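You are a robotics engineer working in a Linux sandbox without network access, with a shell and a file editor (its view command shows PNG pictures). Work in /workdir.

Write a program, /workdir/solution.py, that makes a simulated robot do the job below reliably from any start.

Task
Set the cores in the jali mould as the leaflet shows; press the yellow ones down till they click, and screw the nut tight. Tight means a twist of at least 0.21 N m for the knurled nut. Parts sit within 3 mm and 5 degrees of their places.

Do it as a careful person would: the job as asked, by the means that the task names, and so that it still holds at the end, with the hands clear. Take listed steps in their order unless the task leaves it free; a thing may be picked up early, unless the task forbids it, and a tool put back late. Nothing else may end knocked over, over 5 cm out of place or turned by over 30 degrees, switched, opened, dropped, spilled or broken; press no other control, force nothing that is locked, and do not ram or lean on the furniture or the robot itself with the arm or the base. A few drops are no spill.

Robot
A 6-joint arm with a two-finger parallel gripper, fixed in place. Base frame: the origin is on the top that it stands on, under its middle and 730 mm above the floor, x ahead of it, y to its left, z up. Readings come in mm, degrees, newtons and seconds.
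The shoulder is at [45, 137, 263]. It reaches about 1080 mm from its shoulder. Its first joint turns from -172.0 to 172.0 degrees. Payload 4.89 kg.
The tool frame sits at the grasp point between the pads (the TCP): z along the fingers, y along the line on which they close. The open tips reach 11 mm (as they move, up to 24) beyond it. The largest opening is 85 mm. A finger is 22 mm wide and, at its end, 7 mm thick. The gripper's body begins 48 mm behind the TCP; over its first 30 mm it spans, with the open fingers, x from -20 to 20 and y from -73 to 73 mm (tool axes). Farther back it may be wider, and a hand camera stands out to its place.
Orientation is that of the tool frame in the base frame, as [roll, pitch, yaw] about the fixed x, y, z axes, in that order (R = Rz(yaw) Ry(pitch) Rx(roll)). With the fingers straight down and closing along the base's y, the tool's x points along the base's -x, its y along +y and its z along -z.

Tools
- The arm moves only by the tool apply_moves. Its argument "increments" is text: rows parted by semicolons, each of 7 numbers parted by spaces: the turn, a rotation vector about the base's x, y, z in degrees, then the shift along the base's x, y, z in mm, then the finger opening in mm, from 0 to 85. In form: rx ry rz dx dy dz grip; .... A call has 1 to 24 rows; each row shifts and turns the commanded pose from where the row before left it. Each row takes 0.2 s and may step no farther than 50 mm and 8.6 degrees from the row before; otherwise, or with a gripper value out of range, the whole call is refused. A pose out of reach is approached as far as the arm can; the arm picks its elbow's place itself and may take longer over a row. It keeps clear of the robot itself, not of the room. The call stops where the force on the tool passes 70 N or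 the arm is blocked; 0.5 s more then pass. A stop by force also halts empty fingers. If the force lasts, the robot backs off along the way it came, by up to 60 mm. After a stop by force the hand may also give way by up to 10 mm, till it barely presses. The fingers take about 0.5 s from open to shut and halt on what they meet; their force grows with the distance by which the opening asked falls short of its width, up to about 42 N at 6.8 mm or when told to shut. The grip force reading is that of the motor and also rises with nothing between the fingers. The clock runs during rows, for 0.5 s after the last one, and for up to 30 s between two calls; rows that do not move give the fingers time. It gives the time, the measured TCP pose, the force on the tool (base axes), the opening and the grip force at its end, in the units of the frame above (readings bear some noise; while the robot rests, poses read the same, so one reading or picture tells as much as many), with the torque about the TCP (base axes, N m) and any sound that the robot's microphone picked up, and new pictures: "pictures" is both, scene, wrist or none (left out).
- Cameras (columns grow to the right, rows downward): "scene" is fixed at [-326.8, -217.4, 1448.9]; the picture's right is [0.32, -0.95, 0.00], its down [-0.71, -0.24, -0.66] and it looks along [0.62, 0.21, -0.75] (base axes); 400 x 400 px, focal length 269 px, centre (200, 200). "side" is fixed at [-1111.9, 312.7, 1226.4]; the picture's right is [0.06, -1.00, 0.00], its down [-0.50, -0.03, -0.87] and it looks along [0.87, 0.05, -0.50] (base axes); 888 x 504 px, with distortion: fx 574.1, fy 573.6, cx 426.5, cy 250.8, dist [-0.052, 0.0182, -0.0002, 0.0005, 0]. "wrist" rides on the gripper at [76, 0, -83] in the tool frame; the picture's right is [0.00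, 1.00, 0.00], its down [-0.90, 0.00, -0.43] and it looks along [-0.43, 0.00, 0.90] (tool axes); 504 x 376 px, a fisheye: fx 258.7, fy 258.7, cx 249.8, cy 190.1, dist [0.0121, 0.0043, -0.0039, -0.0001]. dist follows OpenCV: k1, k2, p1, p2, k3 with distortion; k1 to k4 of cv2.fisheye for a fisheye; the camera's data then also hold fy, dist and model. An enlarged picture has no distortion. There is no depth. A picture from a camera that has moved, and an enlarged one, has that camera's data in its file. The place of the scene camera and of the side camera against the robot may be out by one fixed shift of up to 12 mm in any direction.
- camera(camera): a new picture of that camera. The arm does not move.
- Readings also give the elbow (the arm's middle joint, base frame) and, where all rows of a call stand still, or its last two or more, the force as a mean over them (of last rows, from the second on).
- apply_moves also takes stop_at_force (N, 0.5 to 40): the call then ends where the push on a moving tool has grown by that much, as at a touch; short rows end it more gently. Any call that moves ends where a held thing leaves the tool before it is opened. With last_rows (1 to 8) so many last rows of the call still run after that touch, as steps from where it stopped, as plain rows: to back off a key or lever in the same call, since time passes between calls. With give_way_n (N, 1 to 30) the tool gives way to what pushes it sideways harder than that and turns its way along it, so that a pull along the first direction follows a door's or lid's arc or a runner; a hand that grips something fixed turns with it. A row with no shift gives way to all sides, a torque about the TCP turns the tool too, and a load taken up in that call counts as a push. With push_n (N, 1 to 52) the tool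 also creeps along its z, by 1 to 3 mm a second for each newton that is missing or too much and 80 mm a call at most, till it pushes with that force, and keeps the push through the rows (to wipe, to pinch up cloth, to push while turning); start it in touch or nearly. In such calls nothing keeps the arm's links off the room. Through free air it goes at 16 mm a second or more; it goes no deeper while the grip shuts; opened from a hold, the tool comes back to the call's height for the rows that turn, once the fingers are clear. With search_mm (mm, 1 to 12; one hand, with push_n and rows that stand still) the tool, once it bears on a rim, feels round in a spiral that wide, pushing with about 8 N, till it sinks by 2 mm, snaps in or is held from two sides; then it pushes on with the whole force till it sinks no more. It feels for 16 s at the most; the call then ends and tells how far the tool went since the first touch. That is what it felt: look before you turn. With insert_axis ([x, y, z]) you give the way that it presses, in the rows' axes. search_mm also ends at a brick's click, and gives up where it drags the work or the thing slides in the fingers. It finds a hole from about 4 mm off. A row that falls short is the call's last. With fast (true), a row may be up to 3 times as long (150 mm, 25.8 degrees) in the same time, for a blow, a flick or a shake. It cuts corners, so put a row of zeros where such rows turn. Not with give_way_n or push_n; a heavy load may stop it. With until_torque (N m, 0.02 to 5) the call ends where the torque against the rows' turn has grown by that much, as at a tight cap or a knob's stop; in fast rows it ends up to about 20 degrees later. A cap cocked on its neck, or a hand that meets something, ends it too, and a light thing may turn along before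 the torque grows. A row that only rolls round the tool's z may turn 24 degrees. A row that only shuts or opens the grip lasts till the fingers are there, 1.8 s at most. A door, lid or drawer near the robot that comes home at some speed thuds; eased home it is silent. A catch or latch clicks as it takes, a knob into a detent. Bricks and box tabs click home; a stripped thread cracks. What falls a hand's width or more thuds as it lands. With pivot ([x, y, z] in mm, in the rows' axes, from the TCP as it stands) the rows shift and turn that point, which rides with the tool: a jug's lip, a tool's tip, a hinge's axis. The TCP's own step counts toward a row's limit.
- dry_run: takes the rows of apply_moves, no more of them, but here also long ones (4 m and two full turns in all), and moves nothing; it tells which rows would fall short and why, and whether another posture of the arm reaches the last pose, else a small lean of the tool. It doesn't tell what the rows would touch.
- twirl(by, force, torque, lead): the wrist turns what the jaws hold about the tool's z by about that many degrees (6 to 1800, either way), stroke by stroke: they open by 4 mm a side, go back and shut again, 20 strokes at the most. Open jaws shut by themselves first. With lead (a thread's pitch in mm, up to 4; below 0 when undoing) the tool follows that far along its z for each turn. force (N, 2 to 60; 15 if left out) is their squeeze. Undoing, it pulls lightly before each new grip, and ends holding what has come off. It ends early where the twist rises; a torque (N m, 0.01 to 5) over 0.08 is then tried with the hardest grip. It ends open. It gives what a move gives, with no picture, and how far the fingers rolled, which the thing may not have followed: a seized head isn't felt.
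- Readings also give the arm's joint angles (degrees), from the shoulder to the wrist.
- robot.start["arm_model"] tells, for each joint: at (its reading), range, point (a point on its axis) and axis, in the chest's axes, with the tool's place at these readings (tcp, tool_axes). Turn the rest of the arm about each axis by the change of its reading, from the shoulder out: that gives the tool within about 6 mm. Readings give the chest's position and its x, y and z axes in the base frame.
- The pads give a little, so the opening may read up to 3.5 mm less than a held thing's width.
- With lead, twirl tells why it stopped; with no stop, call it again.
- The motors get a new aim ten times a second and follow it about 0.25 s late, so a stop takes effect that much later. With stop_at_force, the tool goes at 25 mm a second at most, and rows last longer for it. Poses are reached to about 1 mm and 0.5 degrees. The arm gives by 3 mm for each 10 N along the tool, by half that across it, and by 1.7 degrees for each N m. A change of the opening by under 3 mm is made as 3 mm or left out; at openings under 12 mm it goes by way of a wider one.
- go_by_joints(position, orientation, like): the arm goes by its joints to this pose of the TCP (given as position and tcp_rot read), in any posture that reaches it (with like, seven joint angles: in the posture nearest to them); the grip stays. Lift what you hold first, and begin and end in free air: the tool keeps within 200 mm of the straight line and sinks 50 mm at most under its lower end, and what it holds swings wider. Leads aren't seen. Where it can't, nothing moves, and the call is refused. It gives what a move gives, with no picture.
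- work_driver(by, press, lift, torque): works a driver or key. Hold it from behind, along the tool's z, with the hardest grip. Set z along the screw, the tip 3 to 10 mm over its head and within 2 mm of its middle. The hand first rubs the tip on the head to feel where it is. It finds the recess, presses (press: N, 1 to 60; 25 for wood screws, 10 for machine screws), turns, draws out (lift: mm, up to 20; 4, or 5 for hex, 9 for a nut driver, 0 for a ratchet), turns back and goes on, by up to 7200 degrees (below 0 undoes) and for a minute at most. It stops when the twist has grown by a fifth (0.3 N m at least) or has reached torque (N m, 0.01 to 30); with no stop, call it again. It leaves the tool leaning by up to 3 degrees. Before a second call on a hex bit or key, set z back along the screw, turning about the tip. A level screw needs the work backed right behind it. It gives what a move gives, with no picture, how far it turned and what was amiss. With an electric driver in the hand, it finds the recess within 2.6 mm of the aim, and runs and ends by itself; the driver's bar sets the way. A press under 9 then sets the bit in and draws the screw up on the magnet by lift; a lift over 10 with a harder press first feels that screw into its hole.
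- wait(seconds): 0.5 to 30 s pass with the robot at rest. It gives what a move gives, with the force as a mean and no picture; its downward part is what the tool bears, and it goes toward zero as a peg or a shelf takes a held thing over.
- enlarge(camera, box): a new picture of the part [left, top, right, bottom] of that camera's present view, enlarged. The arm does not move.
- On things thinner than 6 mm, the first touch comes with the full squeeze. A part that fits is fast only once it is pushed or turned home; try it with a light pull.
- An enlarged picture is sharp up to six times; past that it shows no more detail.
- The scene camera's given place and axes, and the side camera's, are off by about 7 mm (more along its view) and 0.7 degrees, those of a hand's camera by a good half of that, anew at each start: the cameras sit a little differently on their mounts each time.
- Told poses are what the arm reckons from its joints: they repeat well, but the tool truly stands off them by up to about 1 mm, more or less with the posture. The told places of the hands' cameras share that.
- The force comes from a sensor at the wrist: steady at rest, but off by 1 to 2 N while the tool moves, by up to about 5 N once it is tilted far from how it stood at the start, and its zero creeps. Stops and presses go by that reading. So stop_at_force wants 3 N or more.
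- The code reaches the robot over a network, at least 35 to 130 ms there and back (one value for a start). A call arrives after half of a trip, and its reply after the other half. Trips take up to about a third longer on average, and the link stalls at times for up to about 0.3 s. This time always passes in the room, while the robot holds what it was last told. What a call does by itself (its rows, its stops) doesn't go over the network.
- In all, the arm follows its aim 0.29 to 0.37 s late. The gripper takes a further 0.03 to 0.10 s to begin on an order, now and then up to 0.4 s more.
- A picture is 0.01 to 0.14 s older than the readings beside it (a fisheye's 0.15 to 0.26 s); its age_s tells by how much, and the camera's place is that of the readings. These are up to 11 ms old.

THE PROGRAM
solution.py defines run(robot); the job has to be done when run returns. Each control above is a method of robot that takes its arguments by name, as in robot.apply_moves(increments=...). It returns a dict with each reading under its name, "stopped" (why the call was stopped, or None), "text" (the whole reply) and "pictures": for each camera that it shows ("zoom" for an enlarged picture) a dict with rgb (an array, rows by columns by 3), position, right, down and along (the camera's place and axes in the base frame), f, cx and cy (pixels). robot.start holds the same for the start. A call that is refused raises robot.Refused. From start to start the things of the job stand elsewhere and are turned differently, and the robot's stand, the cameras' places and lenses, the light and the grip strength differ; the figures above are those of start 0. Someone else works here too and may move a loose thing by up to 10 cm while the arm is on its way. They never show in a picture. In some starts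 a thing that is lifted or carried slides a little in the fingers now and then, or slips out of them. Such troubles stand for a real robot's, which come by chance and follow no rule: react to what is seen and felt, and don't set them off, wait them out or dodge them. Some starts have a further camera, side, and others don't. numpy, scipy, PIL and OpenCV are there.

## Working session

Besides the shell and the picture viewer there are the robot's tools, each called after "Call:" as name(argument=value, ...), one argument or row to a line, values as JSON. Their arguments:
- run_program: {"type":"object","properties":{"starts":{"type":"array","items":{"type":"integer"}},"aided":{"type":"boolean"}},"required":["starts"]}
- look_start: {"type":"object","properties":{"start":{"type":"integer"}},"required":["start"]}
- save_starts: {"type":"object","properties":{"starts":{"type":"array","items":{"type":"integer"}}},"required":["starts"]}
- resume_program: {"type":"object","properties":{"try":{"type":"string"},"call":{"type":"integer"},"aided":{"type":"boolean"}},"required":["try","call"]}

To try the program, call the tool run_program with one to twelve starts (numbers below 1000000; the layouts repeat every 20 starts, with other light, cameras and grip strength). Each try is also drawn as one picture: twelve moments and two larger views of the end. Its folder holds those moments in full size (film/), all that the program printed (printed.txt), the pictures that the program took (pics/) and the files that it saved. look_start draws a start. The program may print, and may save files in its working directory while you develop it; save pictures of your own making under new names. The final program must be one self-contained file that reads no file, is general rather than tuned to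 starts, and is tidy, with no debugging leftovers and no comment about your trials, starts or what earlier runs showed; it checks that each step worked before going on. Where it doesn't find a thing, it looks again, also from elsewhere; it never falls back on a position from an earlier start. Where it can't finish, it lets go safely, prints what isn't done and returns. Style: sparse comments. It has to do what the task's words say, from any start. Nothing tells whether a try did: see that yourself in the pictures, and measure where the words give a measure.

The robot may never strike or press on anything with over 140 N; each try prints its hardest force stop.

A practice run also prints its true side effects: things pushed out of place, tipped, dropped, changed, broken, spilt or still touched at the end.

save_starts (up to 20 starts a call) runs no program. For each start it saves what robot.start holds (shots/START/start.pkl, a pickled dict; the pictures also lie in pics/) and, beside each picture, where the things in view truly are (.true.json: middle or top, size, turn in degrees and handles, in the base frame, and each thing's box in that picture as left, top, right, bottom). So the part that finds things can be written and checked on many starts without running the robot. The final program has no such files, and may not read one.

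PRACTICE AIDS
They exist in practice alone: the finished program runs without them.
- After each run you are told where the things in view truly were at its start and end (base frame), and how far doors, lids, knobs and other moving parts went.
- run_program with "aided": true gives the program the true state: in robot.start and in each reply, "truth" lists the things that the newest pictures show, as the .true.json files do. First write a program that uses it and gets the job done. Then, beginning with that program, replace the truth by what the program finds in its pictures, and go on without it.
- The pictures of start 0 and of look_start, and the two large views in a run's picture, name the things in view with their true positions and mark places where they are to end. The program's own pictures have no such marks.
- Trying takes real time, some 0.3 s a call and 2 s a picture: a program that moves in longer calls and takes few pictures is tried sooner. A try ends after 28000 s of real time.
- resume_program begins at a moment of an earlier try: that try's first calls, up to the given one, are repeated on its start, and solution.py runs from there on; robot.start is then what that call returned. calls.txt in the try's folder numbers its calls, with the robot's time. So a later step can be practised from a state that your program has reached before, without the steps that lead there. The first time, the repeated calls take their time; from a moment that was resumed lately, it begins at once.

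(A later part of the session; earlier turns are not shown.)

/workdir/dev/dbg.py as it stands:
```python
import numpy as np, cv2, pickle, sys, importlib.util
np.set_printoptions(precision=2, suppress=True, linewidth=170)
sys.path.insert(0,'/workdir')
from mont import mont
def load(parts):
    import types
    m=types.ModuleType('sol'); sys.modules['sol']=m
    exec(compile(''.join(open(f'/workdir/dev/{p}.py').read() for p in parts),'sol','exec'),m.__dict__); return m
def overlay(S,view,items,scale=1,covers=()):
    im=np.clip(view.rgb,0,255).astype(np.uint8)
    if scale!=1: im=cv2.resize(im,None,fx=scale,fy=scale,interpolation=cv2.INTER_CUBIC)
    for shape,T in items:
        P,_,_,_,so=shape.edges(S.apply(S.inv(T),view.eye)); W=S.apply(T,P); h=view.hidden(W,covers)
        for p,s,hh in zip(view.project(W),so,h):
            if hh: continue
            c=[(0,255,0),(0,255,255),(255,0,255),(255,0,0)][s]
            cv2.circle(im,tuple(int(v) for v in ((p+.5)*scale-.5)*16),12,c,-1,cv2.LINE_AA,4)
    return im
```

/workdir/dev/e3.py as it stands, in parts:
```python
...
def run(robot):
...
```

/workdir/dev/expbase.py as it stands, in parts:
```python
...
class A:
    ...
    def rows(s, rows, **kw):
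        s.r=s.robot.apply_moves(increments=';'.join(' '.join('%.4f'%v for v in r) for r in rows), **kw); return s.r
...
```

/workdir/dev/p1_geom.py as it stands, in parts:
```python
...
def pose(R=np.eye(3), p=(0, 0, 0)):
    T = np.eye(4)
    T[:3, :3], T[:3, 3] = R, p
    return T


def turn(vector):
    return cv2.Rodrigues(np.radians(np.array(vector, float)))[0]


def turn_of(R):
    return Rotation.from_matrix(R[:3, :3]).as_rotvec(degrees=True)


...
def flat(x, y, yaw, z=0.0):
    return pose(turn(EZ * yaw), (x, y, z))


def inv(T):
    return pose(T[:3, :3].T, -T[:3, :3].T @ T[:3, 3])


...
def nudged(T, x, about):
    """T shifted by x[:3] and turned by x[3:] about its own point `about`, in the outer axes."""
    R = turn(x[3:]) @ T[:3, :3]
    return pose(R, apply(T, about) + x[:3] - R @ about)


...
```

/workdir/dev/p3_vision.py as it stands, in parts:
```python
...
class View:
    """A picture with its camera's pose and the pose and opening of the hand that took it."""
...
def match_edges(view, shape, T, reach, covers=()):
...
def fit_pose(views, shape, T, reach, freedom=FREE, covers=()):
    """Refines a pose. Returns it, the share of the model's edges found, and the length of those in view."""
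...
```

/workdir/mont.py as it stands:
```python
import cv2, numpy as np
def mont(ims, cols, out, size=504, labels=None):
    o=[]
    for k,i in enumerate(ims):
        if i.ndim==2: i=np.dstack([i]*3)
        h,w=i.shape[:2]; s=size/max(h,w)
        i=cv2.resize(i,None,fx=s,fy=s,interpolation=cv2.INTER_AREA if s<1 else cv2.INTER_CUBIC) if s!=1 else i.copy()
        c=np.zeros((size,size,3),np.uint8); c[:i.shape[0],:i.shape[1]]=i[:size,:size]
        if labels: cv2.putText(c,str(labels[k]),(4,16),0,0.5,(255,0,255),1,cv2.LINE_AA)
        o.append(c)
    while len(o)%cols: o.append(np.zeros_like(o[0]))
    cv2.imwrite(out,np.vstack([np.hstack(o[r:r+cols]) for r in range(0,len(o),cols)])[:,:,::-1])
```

Call:
run_program(
  starts=[1],
)

```text
start 1: the program ran to its end; ended at 144 s after 75 calls; force stops 0; side effects: none; picture: runs/006_start1/film.png
truly, at the start (base frame, mm): petal core middle [589.0, -133.0, 29.0], turned 54.0 degrees; petal core middle [765.0, -70.0, 29.0], turned -53.0 degrees; petal core middle [769.0, -393.0, 29.0], turned 175.0 degrees; petal core middle [934.0, -243.0, 29.0], turned 21.0 degrees; fan core middle [351.0, -157.0, 29.0], turned 100.0 degrees; fan core middle [324.0, -508.0, 29.0], turned 76.0 degrees; fan core middle [240.0, -437.0, 29.0], turned 25.0 degrees; fan core middle [437.0, -522.0, 29.0], turned 17.0 degrees; centre core middle [337.0, -401.0, 26.0], turned -71.0 degrees; small round core middle [904.0, -358.0, 12.0], turned 142.0 degrees; small round core middle [794.0, -301.0, 12.0], turned 76.0 degrees; small round core middle [777.0, -218.0, 12.0], turned -115.0 degrees; small round core middle [774.0, -503.0, 12.0], turned -15.0 degrees; knurled nut middle [203.0, -276.0, 8.0],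 turned 110.0 degrees; jali mould middle [550.0, -340.0, 37.0], turned 180.0 degrees; leaflet middle [554.0, -671.0, 133.0], turned -179.0 degrees
truly, at the end (base frame, mm): petal core middle [589.0, -133.0, 29.0], turned 54.0 degrees; petal core middle [765.0, -70.0, 29.0], turned -53.0 degrees; petal core middle [769.0, -393.0, 29.0], turned 175.0 degrees; petal core middle [934.0, -243.0, 29.0], turned 21.0 degrees; fan core middle [351.0, -157.0, 29.0], turned 100.0 degrees; fan core middle [324.0, -508.0, 29.0], turned 76.0 degrees; fan core middle [240.0, -437.0, 29.0], turned 25.0 degrees; fan core middle [437.0, -522.0, 29.0], turned 17.0 degrees; centre core middle [337.0, -401.0, 26.0], turned -71.0 degrees; small round core middle [777.0, -218.0, 12.0], turned -115.0 degrees; knurled nut middle [203.0, -276.0, 8.0], turned 110.0 degrees; jali mould middle [550.0, -340.0, 37.0], turned 180.0 degrees; leaflet middle [554.0, -671.0, 133.0], turned -179.0 degrees
 0.0, 123.0, 143.6, 90.1, -42.0]
A 87.6 [0.05 1.28 1.5 ] [-0.14  0.14 -0.18] [-46.2, 19.0, 0.0, 114.0, 132.9, 90.2, -1.5]
  wait 89.0 [-0.05  1.18  1.5 ] [-0.07  0.07 -0.18] [-46.2, 19.0, 0.0, 114.0, 132.9, 90.1, -1.6]
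  wait 91.2 [-0.05  1.18  1.5 ] [-0.07  0.07 -0.18] [-46.2, 19.0, 0.0, 114.0, 132.9, 90.1, -1.6]
  down40 93.2 [0.15 1.58 1.1 ] [-0.07  0.07 -0.18] [-46.2, 23.4, 0.0, 115.7, 139.0, 90.1, -1.5]
  down10 95.3 [0.35 1.48 1.6 ] [-0.07  0.07 -0.18] [-46.2, 24.5, 0.0, 116.0, 140.4, 90.1, -1.5]
A 96.7 [0.27 1.87 1.  ] [0.1  0.17 0.23] [-52.3, 28.7, 0.0, 98.8, 127.3, 90.0, -23.0]
  wait 98.2 [0.27 1.87 1.2 ] [-0.04  0.14  0.23] [-52.2, 28.6, 0.0, 98.9, 127.5, 90.1, -22.9]
  wait 100.4 [0.27 1.87 1.1 ] [-0.04  0.14  0.23] [-52.2, 28.6, 0.0, 98.9, 127.5, 90.1, -22.9]
  down40 102.4 [-0.03  1.97  1.8 ] [-0.04  0.14  0.23] [-52.2, 32.1, 0.0, 100.4, 132.5, 90.1, -22.9]
  down10 104.4 [-0.13  2.17  1.2 ] [-0.09  0.05  0.23] [-52.2, 33.1, 0.0, 100.8, 133.9, 90.1, -22.9]
A 106.6 [-0.02  1.78  1.1 ] [-0.13  0.05  0.15] [-54.4, 23.2, 0.0, 107.8, 131.0, 90.1, -77.1]
  wait 108.1 [0.18 1.88 1.  ] [-0.13  0.05  0.15] [-54.4, 23.2, 0.0, 107.7, 130.9, 90.1, -77.1]
  wait 110.3 [0.18 1.88 1.  ] [-0.13  0.05  0.15] [-54.4, 23.2, 0.0, 107.7, 130.9, 90.1, -77.1]
  down40 112.3 [-0.12  2.28  1.1 ] [-0.04  0.09  0.15] [-54.4, 27.1, 0.0, 109.3, 136.5, 90.1, -77.1]
  down10 114.3 [-0.22  2.08  1.1 ] [-0.13  0.05  0.15] [-54.4, 28.2, 0.0, 109.6, 137.9, 90.1, -77.1]
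A 116.2 [0.03 1.97 0.7 ] [-0.33 -0.14  0.09] [-50.8, 21.5, 0.0, 110.4, 132.3, 90.1, -108.0]
  wait 117.6 [0.03 2.27 0.7 ] [-0.33 -0.14 -0.01] [-50.8, 21.5, 0.0, 110.4, 132.3, 90.1, -107.9]
  wait 119.8 [0.03 2.27 0.7 ] [-0.33 -0.14 -0.01] [-50.8, 21.5, 0.0, 110.4, 132.3, 90.1, -107.9]
  down40 121.8 [0.23 2.17 1.3 ] [-0.33 -0.14 -0.01] [-50.7, 25.6, 0.0, 112.0, 137.9, 90.1, -107.9]
  down10 123.9 [-0.07  2.37  1.1 ] [-0.33 -0.14 -0.01] [-50.7, 26.7, 0.0, 112.3, 139.4, 90.1, -107.9]
 126.7 [0.1 2.1 0.8] [-0.1  0.1  0.1] [-58.4, 3.5, 0.0, 125.1, 128.5, 90.1, -58.5]
 133.3 [-0.15  1.88  1.11] [ 0.22  0.01 -0.1 ] [-85.9, -1.6, 0.0, 152.4, 150.6, 90.0, 64.2]
 136.1 [-0.16  2.12  0.85] [ 0.25  0.03 -0.09] [-46.5, 21.6, 0.0, 144.2, 154.3, 128.5, 107.6]
 138.0 [-0.42  2.14  0.39] [0.1  0.17 0.05] [-38.0, 32.1, 0.0, 137.1, 140.9, 139.5, 125.1]
 140.8 [0.02 1.93 0.81] [0.33 0.04 0.12] [-53.4, 32.6, 0.0, 117.7, 109.3, 121.7, 148.4]
 143.6 [-0.22  2.4   0.71] [-0.09 -0.09  0.17] [-51.7, 43.3, 0.0, 87.7, 94.4, 118.1, 147.6]
```

```bash
cd /workdir; d=$(ls -d runs/* | tail -1); head -48 $d/printed.txt; python3 -c "
import pickle
from mont import mont
L=pickle.load(open('$d/log.pkl','rb'))[10:]
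mont([l[2]['rgb'] for l in L],3,'m.png',450,[l[0] for l in L])
"
```

```text
cal 2.2 [ 0.24  0.1  -0.05] [-0.  -0.   0.1] [-47.9, 18.3, 0.0, 99.9, 118.2, 90.0, -48.0]
cal 6.1 [ 1.    0.16 -0.05] [-0.   0.1  0.1] [-47.4, 18.5, 0.0, 99.6, 118.0, 90.1, 42.5]
cal 9.8 [ 0.71  0.54 -0.05] [ 0.18  0.13 -0.  ] [-47.4, 19.0, 0.0, 98.9, 117.6, 90.0, 122.6]
 14.6 [1.58 0.42 0.25] [-0.06 -0.08  0.1 ] [-47.6, 18.3, 0.0, 99.9, 118.3, 90.0, -7.7]
cal 19.2 [1.16 1.49 0.15] [ 0.1  -0.02 -0.2 ] [-47.9, 18.8, 0.0, 99.2, 117.8, 89.9, -127.7]
cal 23.0 [0.6  1.7  0.17] [-0.09  0.1   0.06] [-67.3, 5.1, 0.0, 128.1, 143.4, 67.2, -65.3]
cal 26.1 [0.55 1.75 0.37] [-0.11  0.08  0.03] [-29.2, 30.1, 0.0, 86.7, 107.5, 113.4, 12.7]
cal 30.1 [-0.13  2.57  0.79] [ 0.02 -0.11 -0.34] [-65.1, 25.9, 0.0, 92.1, 103.0, 69.6, -107.6]
cal 35.0 [0.8  2.36 0.71] [-0.1  -0.09 -0.07] [-35.7, 16.5, 0.0, 115.9, 144.5, 106.1, 52.6]
cal 39.0 [0.31 1.9  0.97] [ 0.1 -0.  -0.1] [-46.3, 26.8, 0.0, 102.3, 129.1, 89.9, -46.2]
cal 43.0 [1.2  2.99 1.27] [-0.1 -0.1  0.1] [-48.7, 26.3, 0.0, 103.1, 129.5, 90.0, 41.3]
cal 47.0 [1.04 2.2  1.04] [-0.1  0.2 -0.1] [-49.9, 9.6, 0.0, 92.6, 102.2, 90.3, -49.8]
A 49.8 [0.57 1.92 1.2 ] [ 0.04 -0.09 -0.02] [-41.5, 20.5, 0.0, 111.8, 132.3, 89.9, 26.9]
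  wait 51.3 [0.47 1.72 1.6 ] [ 0.04 -0.09 -0.02] [-41.6, 20.5, 0.0, 111.7, 132.2, 89.9, 26.8]
  wait 53.5 [0.47 1.72 1.6 ] [ 0.04 -0.09 -0.02] [-41.6, 20.5, 0.0, 111.7, 132.2, 89.9, 26.8]
  down40 55.5 [-0.23  2.22  1.6 ] [ 0.04 -0.09 -0.02] [-41.6, 24.6, 0.0, 113.5, 138.1, 89.9, 26.8]
  down10 57.5 [0.37 1.52 2.2 ] [ 0.04 -0.09 -0.02] [-41.6, 25.8, 0.0, 113.7, 139.5, 89.9, 26.8]
A 59.5 [0.04 1.27 1.3 ] [ 0.27 -0.13  0.1 ] [-44.5, 34.5, 0.0, 88.9, 123.3, 89.7, -18.1]
  wait 61.0 [-0.16  1.37  1.2 ] [ 0.13 -0.18  0.  ] [-44.5, 34.5, 0.0, 89.0, 123.5, 89.7, -18.1]
  wait 63.2 [-0.16  1.37  1.2 ] [ 0.13 -0.18  0.  ] [-44.5, 34.5, 0.0, 89.0, 123.5, 89.7, -18.1]
  down40 65.2 [0.34 1.77 1.  ] [ 0.13 -0.18  0.  ] [-44.5, 37.8, 0.0, 90.4, 128.2, 89.7, -18.0]
  down10 67.2 [0.44 1.77 1.6 ] [ 0.13 -0.18  0.  ] [-44.5, 38.6, 0.0, 90.6, 129.2, 89.7, -18.0]
A 68.6 [0.11 2.24 1.2 ] [-0.2   0.03  0.16] [-44.6, 31.3, 0.0, 94.4, 125.8, 90.1, -37.2]
  wait 70.1 [0.21 2.04 1.3 ] [-0.1   0.01  0.16] [-44.6, 31.3, 0.0, 94.4, 125.8, 90.1, -37.2]
  wait 72.3 [0.21 2.04 1.3 ] [-0.1   0.01  0.16] [-44.6, 31.3, 0.0, 94.4, 125.8, 90.1, -37.2]
  down40 74.4 [0.21 2.34 1.3 ] [-0.1   0.01  0.16] [-44.6, 34.7, 0.0, 95.9, 130.7, 90.1, -37.2]
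  down10 76.4 [0.01 2.24 0.7 ] [-0.1   0.01  0.16] [-44.6, 35.6, 0.0, 96.2, 132.0, 90.1, -37.2]
A 78.0 [0.44 1.77 0.8 ] [-0.34 -0.25  0.08] [-51.4, 14.2, 0.0, 121.1, 135.7, 90.0, -42.2]
  wait 79.5 [-0.06  1.97  1.1 ] [-0.31 -0.05  0.08] [-51.3, 14.2, 0.0, 121.0, 135.4, 90.1, -42.1]
  wait 81.7 [0.04 1.97 1.1 ] [-0.31 -0.05  0.08] [-51.3, 14.2, 0.0, 121.0, 135.4, 90.1, -42.1]
  down40 83.8 [0.44 1.77 1.3 ] [-0.21 -0.07  0.08] [-51.3, 19.1, 0.0, 122.7, 142.0, 90.1, -42.0]
  down10 85.8 [0.64 1.87 1.3 ] [-0.31 -0.05  0.08] [-51.3, 20.3, 0.0, 123.0, 143.6, 90.1, -42.0]
A 87.6 [0.05 1.28 1.5 ] [-0.14  0.14 -0.18] [-46.2, 19.0, 0.0, 114.0, 132.9, 90.2, -1.5]
  wait 89.0 [-0.05  1.18  1.5 ] [-0.07  0.07 -0.18] [-46.2, 19.0, 0.0, 114.0, 132.9, 90.1, -1.6]
  wait 91.2 [-0.05  1.18  1.5 ] [-0.07  0.07 -0.18] [-46.2, 19.0, 0.0, 114.0, 132.9, 90.1, -1.6]
  down40 93.2 [0.15 1.58 1.1 ] [-0.07  0.07 -0.18] [-46.2, 23.4, 0.0, 115.7, 139.0, 90.1, -1.5]
  down10 95.3 [0.35 1.48 1.6 ] [-0.07  0.07 -0.18] [-46.2, 24.5, 0.0, 116.0, 140.4, 90.1, -1.5]
A 96.7 [0.27 1.87 1.  ] [0.1  0.17 0.23] [-52.3, 28.7, 0.0, 98.8, 127.3, 90.0, -23.0]
  wait 98.2 [0.27 1.87 1.2 ] [-0.04  0.14  0.23] [-52.2, 28.6, 0.0, 98.9, 127.5, 90.1, -22.9]
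  wait 100.4 [0.27 1.87 1.1 ] [-0.04  0.14  0.23] [-52.2, 28.6, 0.0, 98.9, 127.5, 90.1, -22.9]
  down40 102.4 [-0.03  1.97  1.8 ] [-0.04  0.14  0.23] [-52.2, 32.1, 0.0, 100.4, 132.5, 90.1, -22.9]
  down10 104.4 [-0.13  2.17  1.2 ] [-0.09  0.05  0.23] [-52.2, 33.1, 0.0, 100.8, 133.9, 90.1, -22.9]
A 106.6 [-0.02  1.78  1.1 ] [-0.13  0.05  0.15] [-54.4, 23.2, 0.0, 107.8, 131.0, 90.1, -77.1]
  wait 108.1 [0.18 1.88 1.  ] [-0.13  0.05  0.15] [-54.4, 23.2, 0.0, 107.7, 130.9, 90.1, -77.1]
  wait 110.3 [0.18 1.88 1.  ] [-0.13  0.05  0.15] [-54.4, 23.2, 0.0, 107.7, 130.9, 90.1, -77.1]
  down40 112.3 [-0.12  2.28  1.1 ] [-0.04  0.09  0.15] [-54.4, 27.1, 0.0, 109.3, 136.5, 90.1, -77.1]
  down10 114.3 [-0.22  2.08  1.1 ] [-0.13  0.05  0.15] [-54.4, 28.2, 0.0, 109.6, 137.9, 90.1, -77.1]
A 116.2 [0.03 1.97 0.7 ] [-0.33 -0.14  0.09] [-50.8, 21.5, 0.0, 110.4, 132.3, 90.1, -108.0]
```

View /workdir/m.png

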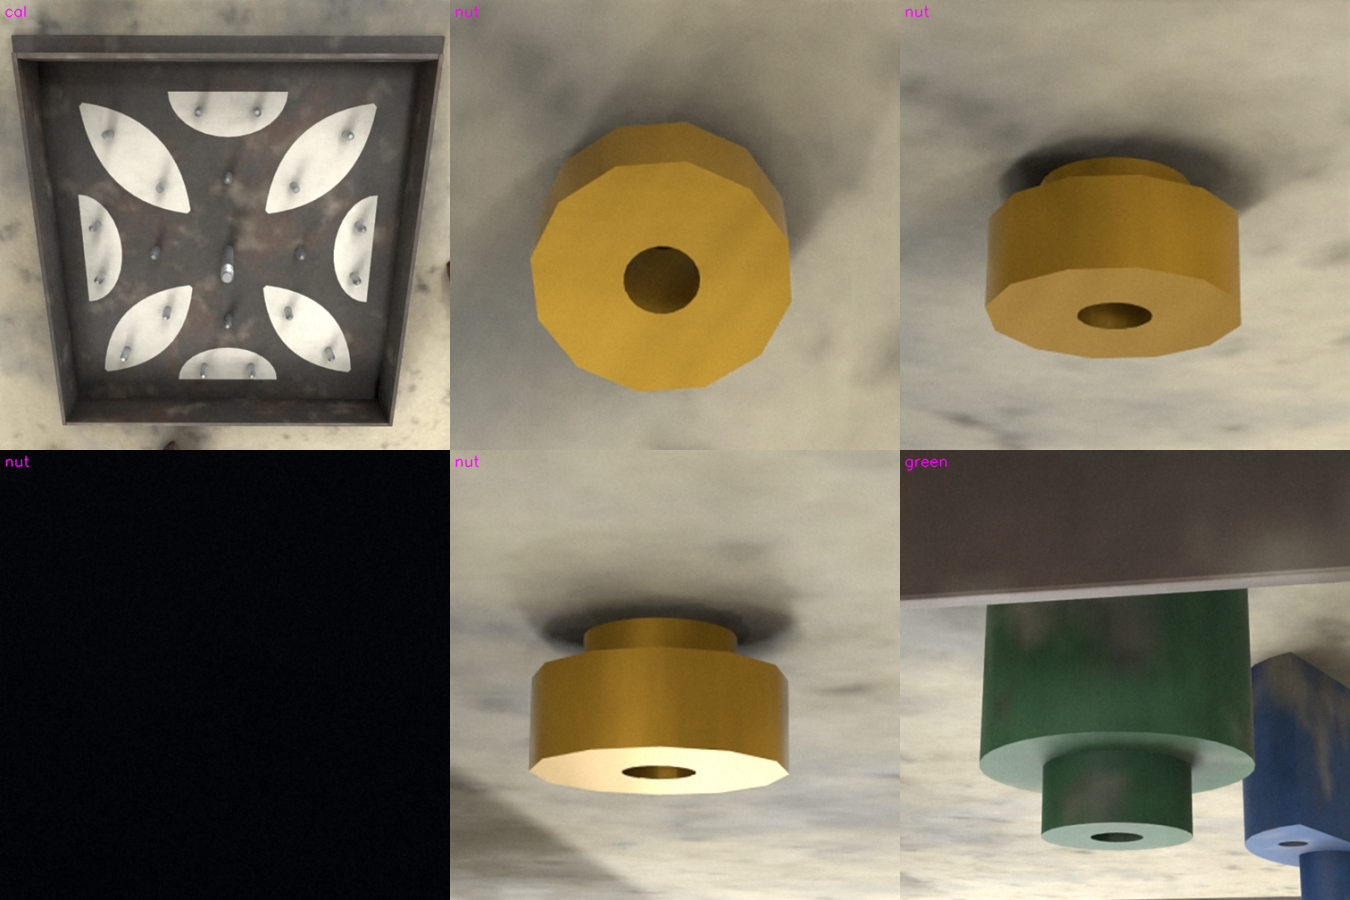

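```bash
cd /workdir/dev; cat > t2.py <<'EOF'
from dbg import *
import re,io,contextlib
S=load(['p1_geom','e3'])
st=pickle.load(open('/workdir/shots/1/start.pkl','rb'))
class Fake:
    start=st
    def __init__(s): s.rows=[]
    def apply_moves(s,increments):
        s.rows.append(np.array([[float(v) for v in r.split()] for r in increments.split(';')])); return st
    def enlarge(s,**k): return {'pictures':{'zoom':None}}
f=Fake(); import os; os.chdir('/tmp')
with contextlib.redirect_stdout(io.StringIO()): S.run(f)
for q in (0.1,0.5,1):
    e=np.cumsum([ (np.round(r[:,3:6]/q)*q-r[:,3:6]).sum(0) for r in f.rows],0)
    print(q, e[[0,1,2,3,4,5,6,7,8,9,10,11,12,20,30,40,50]].round(1).tolist())
for r in f.rows[:13]: print(len(r), r[0])
EOF
python3 t2.py
cat > t3.py <<'EOF'
from dbg import *
from scipy.optimize import least_squares
from scipy.spatial.transform import Rotation as Rot
S=load(['p1_geom','p2_models','p3_vision'])
L=pickle.load(open('/workdir/runs/006_start1/log.pkl','rb'))[:11]
L4=pickle.load(open('/workdir/runs/004_start1/log.pkl','rb')); L+= [L4[i] for i in (1,7,13,20)]
hx=np.array([0.2,-2.0,2.0,0.03,0.2,-0.3])
X=S.pose(Rot.from_matrix(np.array([[0,1,0],[-0.9026,0,-0.4305],[-0.4305,0,0.9026]]).T).as_matrix(),[76.8,0,-84.8])
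D=[]
for tag,r,w in L:
    C=S.pose(Rot.from_matrix(np.c_[w['right'],w['down'],w['along']]).as_matrix(),w['position'])
    v=S.View(w,C@S.inv(X),X@S.pose(S.turn(hx[3:]),hx[:3]),85,np.array([0.04,-0.15]))
    T,q,n=S.fit_pose([v],S.MOULD,S.flat(550,-340,0,2),4)
    Tt=S.pose(Rot.from_euler('xyz',r['tcp_rot'],degrees=True).as_matrix(),r['position'])
    A=C@S.inv(X)
    print(T[:3,3],S.turn_of(T),round(q,2),'cam-tcp',A[:3,3]-Tt[:3,3],S.turn_of(A@S.inv(Tt)),r['joint angles'])
    D.append((A,Tt,S.pose(A[:3,:3],Tt[:3,3]),S.inv(v.camera)@T,S.match_edges(v,S.MOULD,T,0.5)))
for k,name in enumerate(['cam','tcp','mix']):
    def f(x):
        Xn=X@S.pose(S.turn(x[3:6]),x[:3]); M=S.nudged(S.flat(550,-340,0),x[6:],np.zeros(3)); o=[]
        for d in D:
            E=d[k]@Xn@d[3]; o.append(np.r_[E[:3,3]-M[:3,3],S.turn_of(E@S.inv(M))*2])
        return np.ravel(o)
    o=least_squares(f,np.zeros(12)); print(name,o.x,np.std(o.fun.reshape(-1,6),0)); 
    if k!=1: print(o.fun.reshape(-1,6)[:,:3].T)
EOF
python3 t3.py
```

```text
0.1 [[0.1, 0.0, 0.2], [0.5, 0.4, 0.2], [0.6, 0.8, 0.2], [1.2, 1.0, 0.2], [0.9, 1.5, 0.2], [0.4, 1.6, 0.5], [0.2, 2.0, 0.5], [0.1, 2.4, 0.8], [0.7, 2.4, 0.6], [0.1, 1.9, 1.0], [0.7, 2.5, 1.0], [0.6, 1.9, 1.2], [0.4, 1.8, 1.4], [0.0, 1.8, 1.2], [0.0, 1.9, 1.3], [0.1, 1.8, 1.4], [0.0, 2.1, 1.1]]
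0.5 [[-0.3, 0.8, 0.6], [2.5, 3.6, 0.6], [4.8, 6.2, 0.6], [2.0, 4.7, 0.6], [0.1, 2.0, 0.6], [-2.6, 4.3, 2.0], [-2.8, 6.3, 0.4], [-2.9, 4.3, 1.9], [-4.0, 2.6, 1.7], [-4.6, 3.3, 0.9], [-4.0, 3.9, 0.9], [-1.7, 3.3, 1.1], [-0.1, 3.2, 0.4], [-1.3, 4.6, 1.4], [-2.0, 5.1, 0.9], [-1.1, 7.1, 0.4], [-3.0, 8.4, -0.6]]
1 [[1.7, -1.2, -1.4], [-1.5, -4.4, -1.4], [-4.7, -1.8, -1.4], [1.0, -3.3, -1.4], [-0.9, 2.0, -1.4], [1.9, -1.2, -0.0], [1.7, -3.2, -1.6], [7.6, -5.2, -0.1], [6.5, -6.9, -0.3], [11.9, -12.2, -1.1], [6.5, -17.6, -1.1], [2.8, -12.2, -0.9], [4.4, -12.3, 2.9], [3.2, -10.9, 2.9], [4.0, -8.4, 5.9], [3.4, -8.9, 10.9], [0.5, -11.1, 13.9]]
7 [  0.     0.    -0.03  19.57  22.3  -18.64  85.  ]
15 [ 0.    0.   -7.5   0.27  0.27  0.   85.  ]
14 [ 0.    0.   -7.27  0.29 -0.24  0.   85.  ]
19 [ 0.    0.    7.65 -0.33  0.09  0.   85.  ]
19 [ 0.    0.    7.5   0.12 -0.33  0.   85.  ]
14 [ 1.58 -1.89 -7.15 -9.26  0.29 -2.13 85.  ]
11 [-1.66  4.55 -5.49 22.02  8.26  0.2  85.  ]
15 [  3.    -2.52   6.72 -10.49 -12.83  -0.13  85.  ]
20 [-0.45  0.5  -7.71  3.06  9.1  -0.99 85.  ]
15 [ 1.31  1.31  7.42  1.55 -5.56 -3.93 85.  ]
15 [ 0.    0.   -7.5  -1.55 -1.55  0.   85.  ]
15 [ 0.    0.    7.5  -2.7   1.55 16.98 85.  ]
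9 [  0.     0.    -7.6    3.83   9.01 -22.42  85.  ]
[ 550.21 -340.72    1.95] [-0.12 -0.08  0.1 ] 0.98 cam-tcp [-0.13 -1.    0.08] [-0.06  0.02 -0.03] [-47.9, 18.3, 0.0, 99.9, 118.2, 90.0, -48.0]
[ 550.1  -340.55    2.1 ] [-0.08  0.02  0.09] 0.98 cam-tcp [-0.11 -1.18  0.28] [-0.06  0.07  0.  ] [-47.4, 18.5, 0.0, 99.6, 118.0, 90.1, 42.5]
[ 549.93 -340.34    1.88] [-0.01  0.08  0.09] 0.98 cam-tcp [-0.05 -0.8   0.06] [-0.03  0.01 -0.01] [-47.4, 19.0, 0.0, 98.9, 117.6, 90.0, 122.6]
[ 550.32 -340.55    1.81] [-0.15  0.2   0.1 ] 0.97 cam-tcp [-0.22 -1.27 -0.09] [-0.    0.08  0.02] [-47.9, 18.8, 0.0, 99.2, 117.8, 89.9, -127.7]
[ 549.59 -340.55    1.53] [-0.05 -0.11  0.1 ] 0.95 cam-tcp [-0.3  -0.95 -0.04] [-0.06  0.09 -0.02] [-67.3, 5.1, 0.0, 128.1, 143.4, 67.2, -65.3]
[ 550.57 -340.15    1.92] [ 0.01 -0.11  0.12] 0.98 cam-tcp [-0.2  -1.01  0.16] [ 0.02  0.02 -0.01] [-29.2, 30.1, 0.0, 86.7, 107.5, 113.4, 12.7]
[ 549.63 -341.35    2.07] [-0.    0.05  0.08] 0.91 cam-tcp [-0.24 -0.97 -0.05] [-0.02  0.03  0.02] [-65.1, 25.9, 0.0, 92.1, 103.0, 69.6, -107.6]
[ 550.25 -340.25    1.77] [-0.08  0.03  0.12] 0.96 cam-tcp [ 0.02 -0.95  0.04] [0.01 0.07 0.  ] [-35.7, 16.5, 0.0, 115.9, 144.5, 106.1, 52.6]
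[ 550.08 -340.68    1.72] [-0.04 -0.04  0.09] 0.96 cam-tcp [-0.32 -1.01  0.08] [-0.08  0.01  0.  ] [-46.3, 26.8, 0.0, 102.3, 129.1, 89.9, -46.2]
[ 550.07 -340.53    2.13] [-0.13  0.06  0.09] 0.97 cam-tcp [-0.18 -1.13  0.11] [ 0.02  0.07 -0.05] [-48.7, 26.3, 0.0, 103.1, 129.5, 90.0, 41.3]
[ 550.25 -340.48    2.04] [-0.11 -0.06  0.09] 0.98 cam-tcp [-0.31 -1.26 -0.07] [-0.08  0.07 -0.04] [-49.9, 9.6, 0.0, 92.6, 102.2, 90.3, -49.8]
[ 550.33 -340.63    1.92] [0.01 0.03 0.09] 0.97 cam-tcp [-0.13 -1.1   0.08] [-0.01  0.05 -0.03] [-41.6, 27.7, 0.0, 83.6, 105.3, 95.3, -41.2]
[ 550.14 -340.74    1.7 ] [-0.06  0.06  0.07] 0.98 cam-tcp [-0.09 -1.02  0.05] [-0.   -0.02 -0.01] [-53.2, 25.1, 0.0, 87.5, 106.1, 85.4, 36.6]
[ 549.56 -340.31    1.65] [-0.06 -0.12  0.12] 0.93 cam-tcp [ 0.09 -0.88  0.05] [-0.06  0.02 -0.  ] [-69.4, 11.5, 0.0, 132.6, 158.1, 57.4, -65.3]
[ 549.42 -339.43    2.06] [-0.08 -0.04  0.15] 0.88 cam-tcp [-0.09 -0.84  0.15] [-0.06  0.05  0.05] [-38.5, 18.3, 0.0, 139.6, 196.0, 103.8, 16.9]
cam [ 0.29 -2.49  3.39  0.07  0.2  -0.35  0.13 -0.52  0.44 -0.06  0.02  0.14] [0.13 0.15 0.2  0.12 0.14 0.03]
[[ 0.03  0.03 -0.14  0.12  0.06 -0.06 -0.24  0.19 -0.05  0.02 -0.01 -0.07  0.05  0.27 -0.21]
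 [-0.14  0.02  0.13 -0.07  0.03  0.04 -0.26 -0.22 -0.09 -0.02  0.09 -0.08  0.04  0.25  0.29]
 [-0.02  0.14 -0.08 -0.16 -0.31  0.08  0.24 -0.11 -0.23  0.18  0.06  0.   -0.22 -0.02  0.46]]
tcp [ 0.55 -2.45  3.41  0.1   0.14 -0.29  0.4   0.66  0.34 -0.03 -0.    0.07] [0.21 0.26 0.16 0.14 0.13 0.04]
mix [ 0.45 -2.52  3.42  0.08  0.17 -0.31  0.26  0.53  0.33 -0.07  0.03  0.09] [0.12 0.17 0.18 0.12 0.14 0.03]
[[-0.04  0.02 -0.16  0.18  0.19 -0.05 -0.18  0.06  0.09  0.12  0.08 -0.15  0.03  0.03 -0.21]
 [-0.18  0.22 -0.11  0.09 -0.06  0.04 -0.34 -0.28 -0.08  0.11  0.25  0.    0.09  0.13  0.13]
 [-0.03 -0.07 -0.08 -0.   -0.23 -0.01  0.33 -0.1  -0.25  0.13  0.18 -0.   -0.2  -0.03  0.35]]
```

```bash
cd /workdir && ls -la . dev runs && wc -l dev/*.py && cat dev/p1_geom.py
```

```text
.:
total 14480
drwxr-xr-x  7 agent agent    4096 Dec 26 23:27 .
drwxr-xr-x 22 root  root     4096 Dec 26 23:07 ..
-rw-r--r--  1 agent agent    1343 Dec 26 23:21 an1.py
-rw-r--r--  1 agent agent    3394 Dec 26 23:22 an2.py
-rw-r--r--  1 agent agent    1068 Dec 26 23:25 an3.py
-rw-r--r--  1 agent agent    1898 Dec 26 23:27 an4.py
drwxr-xr-x  2 agent agent    4096 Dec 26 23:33 dev
-rw-r--r--  1 agent agent 1371868 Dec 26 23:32 m.png
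-rw-r--r--  1 agent agent 3730938 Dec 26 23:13 m1.png
-rw-r--r--  1 agent agent 4559977 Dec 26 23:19 m2.png
-rw-r--r--  1 agent agent 2714116 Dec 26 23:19 m3.png
-rw-r--r--  1 agent agent 2386256 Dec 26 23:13 m4.png
-rw-r--r--  1 agent agent     657 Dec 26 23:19 mont.py
drwxr-xr-x  2 agent agent    4096 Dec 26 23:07 pics
drwxr-xr-x  7 agent agent    4096 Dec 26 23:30 runs
drwxr-xr-x 22 agent agent    4096 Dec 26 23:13 shots
-rw-r--r--  1 agent agent    7807 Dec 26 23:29 solution.py
drwxr-xr-x  3 agent agent    4096 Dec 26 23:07 start0

dev:
total 64
drwxr-xr-x 2 agent agent 4096 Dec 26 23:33 .
drwxr-xr-x 7 agent agent 4096 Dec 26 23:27 ..
-rw-r--r-- 1 agent agent  921 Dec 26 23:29 dbg.py
-rw-r--r-- 1 agent agent 1665 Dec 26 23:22 e2.py
-rw-r--r-- 1 agent agent 2844 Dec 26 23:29 e3.py
-rw-r--r-- 1 agent agent 2455 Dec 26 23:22 expbase.py
-rw-r--r-- 1 agent agent 4963 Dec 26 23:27 p1_geom.py
-rw-r--r-- 1 agent agent 6995 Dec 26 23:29 p2_models.py
-rw-r--r-- 1 agent agent 8060 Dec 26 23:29 p3_vision.py
-rw-r--r-- 1 agent agent 1446 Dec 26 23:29 t1.py
-rw-r--r-- 1 agent agent  695 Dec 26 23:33 t2.py
-rw-r--r-- 1 agent agent 1471 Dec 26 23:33 t3.py
-rw-r--r-- 1 agent agent 1381 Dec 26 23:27 t_col.py

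runs:
total 28
drwxr-xr-x 7 agent agent 4096 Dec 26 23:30 .
drwxr-xr-x 7 agent agent 4096 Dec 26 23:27 ..
drwxr-xr-x 3 agent agent 4096 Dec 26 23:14 002_start9
drwxr-xr-x 4 agent agent 4096 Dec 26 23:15 003_start1
drwxr-xr-x 4 agent agent 4096 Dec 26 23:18 004_start1
drwxr-xr-x 4 agent agent 4096 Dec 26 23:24 005_start0
drwxr-xr-x 4 agent agent 4096 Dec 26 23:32 006_start1
   18 dev/dbg.py
   36 dev/e2.py
   44 dev/e3.py
   39 dev/expbase.py
  161 dev/p1_geom.py
  163 dev/p2_models.py
  177 dev/p3_vision.py
   24 dev/t1.py
   16 dev/t2.py
   25 dev/t3.py
   20 dev/t_col.py
  723 total
"""Sets the cores in the jali mould, guided by the wrist camera. Units: mm, degrees, newtons."""
import itertools
from dataclasses import dataclass

import cv2
import numpy as np
from scipy.optimize import least_squares
from scipy.spatial import ConvexHull
from scipy.spatial.transform import Rotation

EX, EY, EZ = np.eye(3)


# ---------------------------------------------------------------- poses

def pose(R=np.eye(3), p=(0, 0, 0)):
    T = np.eye(4)
    T[:3, :3], T[:3, 3] = R, p
    return T


def turn(vector):
    return cv2.Rodrigues(np.radians(np.array(vector, float)))[0]


def turn_of(R):
    return Rotation.from_matrix(R[:3, :3]).as_rotvec(degrees=True)


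def shift(p):
    return pose(p=p)


def flat(x, y, yaw, z=0.0):
    return pose(turn(EZ * yaw), (x, y, z))


def inv(T):
    return pose(T[:3, :3].T, -T[:3, :3].T @ T[:3, 3])


def apply(T, P):
    return np.asarray(P) @ T[:3, :3].T + T[:3, 3]


def norm(v):
    return np.linalg.norm(v, axis=-1)


def unit(v):
    v = np.asarray(v, float)
    return v / np.maximum(norm(v), 1e-9)[..., None]


def heading(v):
    return np.degrees(np.arctan2(v[1], v[0]))


def bearing(angle):
    return np.array([np.cos(np.radians(angle)), np.sin(np.radians(angle)), 0.0])


def angle_between(a, b):
    return np.degrees(np.arccos(np.clip(unit(a) @ unit(b), -1, 1)))


def wrap(angle, period=360.0):
    return (angle + period / 2) % period - period / 2


def aligning(a, b):
    """The least turn that takes direction a to direction b."""
    axis = np.cross(a, b)
    if norm(axis) < 1e-9:
        axis = np.cross(a, [0.36, 0.48, 0.8])
    return turn(unit(axis) * angle_between(a, b))


def nudged(T, x, about):
    """T shifted by x[:3] and turned by x[3:] about its own point `about`, in the outer axes."""
    R = turn(x[3:]) @ T[:3, :3]
    return pose(R, apply(T, about) + x[:3] - R @ about)


def blend(A, B, s):
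    R = turn(turn_of(B[:3, :3] @ A[:3, :3].T) * s) @ A[:3, :3]
    return pose(R, A[:3, 3] * (1 - s) + B[:3, 3] * s)


def apart(A, B):
    return norm(A[:3, 3] - B[:3, 3]), norm(turn_of(A[:3, :3] @ B[:3, :3].T))


def downward(yaw, lean=0.0, toward=0.0):
    """Tool axes with the camera opposite `yaw` and the fingers leaning toward a heading."""
    return turn(np.cross(-EZ, bearing(toward)) * lean) @ turn(EZ * yaw) @ np.diag([-1.0, 1, -1])


# ---------------------------------------------------------------- shapes

def ring(radius, count=40):
    a = np.arange(count) * 2 * np.pi / count
    return radius * np.c_[np.cos(a), np.sin(a)]


def along_outline(points, step):
    """Middles, directions and lengths of short pieces of a closed outline."""
    return along_edges(points, np.roll(points, -1, 0), step)[:3]


def along_edges(a, b, step):
    length = norm(b - a)
    count = np.maximum(1, np.round(length / step)).astype(int)
    edge = np.repeat(np.arange(len(a)), count)
    s = np.concatenate([(np.arange(n) + 0.5) / n for n in count])[:, None]
    return a[edge] + (b - a)[edge] * s, unit(b - a)[edge], (length / count)[edge], edge


class Convex:
    def __init__(self, corners):
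        self.corners = np.array(corners, float)
        planes = ConvexHull(self.corners).equations
        planes = planes[np.unique(planes.round(4) + 0.0, axis=0, return_index=True)[1]]
        self.normals, self.offsets = planes[:, :3], planes[:, 3]
        self.middle = (self.corners.min(0) + self.corners.max(0)) / 2
        self.radius = norm(self.corners - self.middle).max()

    def distance(self, P):
        return (P @ self.normals.T + self.offsets).max(-1)

    def hides(self, P, eye, grown=0.0):
        """Which of the points it covers as seen from the eye."""
        start = P @ self.normals.T + self.offsets - grown
        slope = (eye - P) @ self.normals.T
        slope[np.abs(slope) < 1e-9] = 1e-9
        t = -start / slope
        enter = np.where(slope < 0, t, 0).max(1)
        leave = np.where(slope > 0, t, 1).min(1)
        return (leave - enter) * norm(eye - P) > 0.3


def box(x, y, z):
    return Convex(list(itertools.product(x, y, z)))


class Prism(Convex):
    """An anticlockwise outline stacked at (height, scale) levels, with its edges sampled."""

    def __init__(self, outline, levels):
        rings = np.array([np.c_[outline * s, np.full(len(outline), z)] for z, s in levels])
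        super().__init__(rings.reshape(-1, 3))
        ahead = np.roll(rings, -1, 1)
        sides = unit(np.cross((ahead - rings)[:-1], rings[1:] - rings[:-1]))
        cap = np.tile(EZ, (1, len(outline), 1))
        a, b, left, right = (np.concatenate(pair).reshape(-1, 3) for pair in (
            (rings, rings[:-1]), (ahead, rings[1:]),
            (np.concatenate([-cap, sides]), np.roll(sides, 1, 1)),
            (np.concatenate([sides, cap]), sides)))
        self.points, self.tangents, self.lengths, edge = along_edges(a, b, 2.0)
        self.left, self.right = left[edge], right[edge]
        self.sharp = (self.left * self.right).sum(1) < 0.3
```

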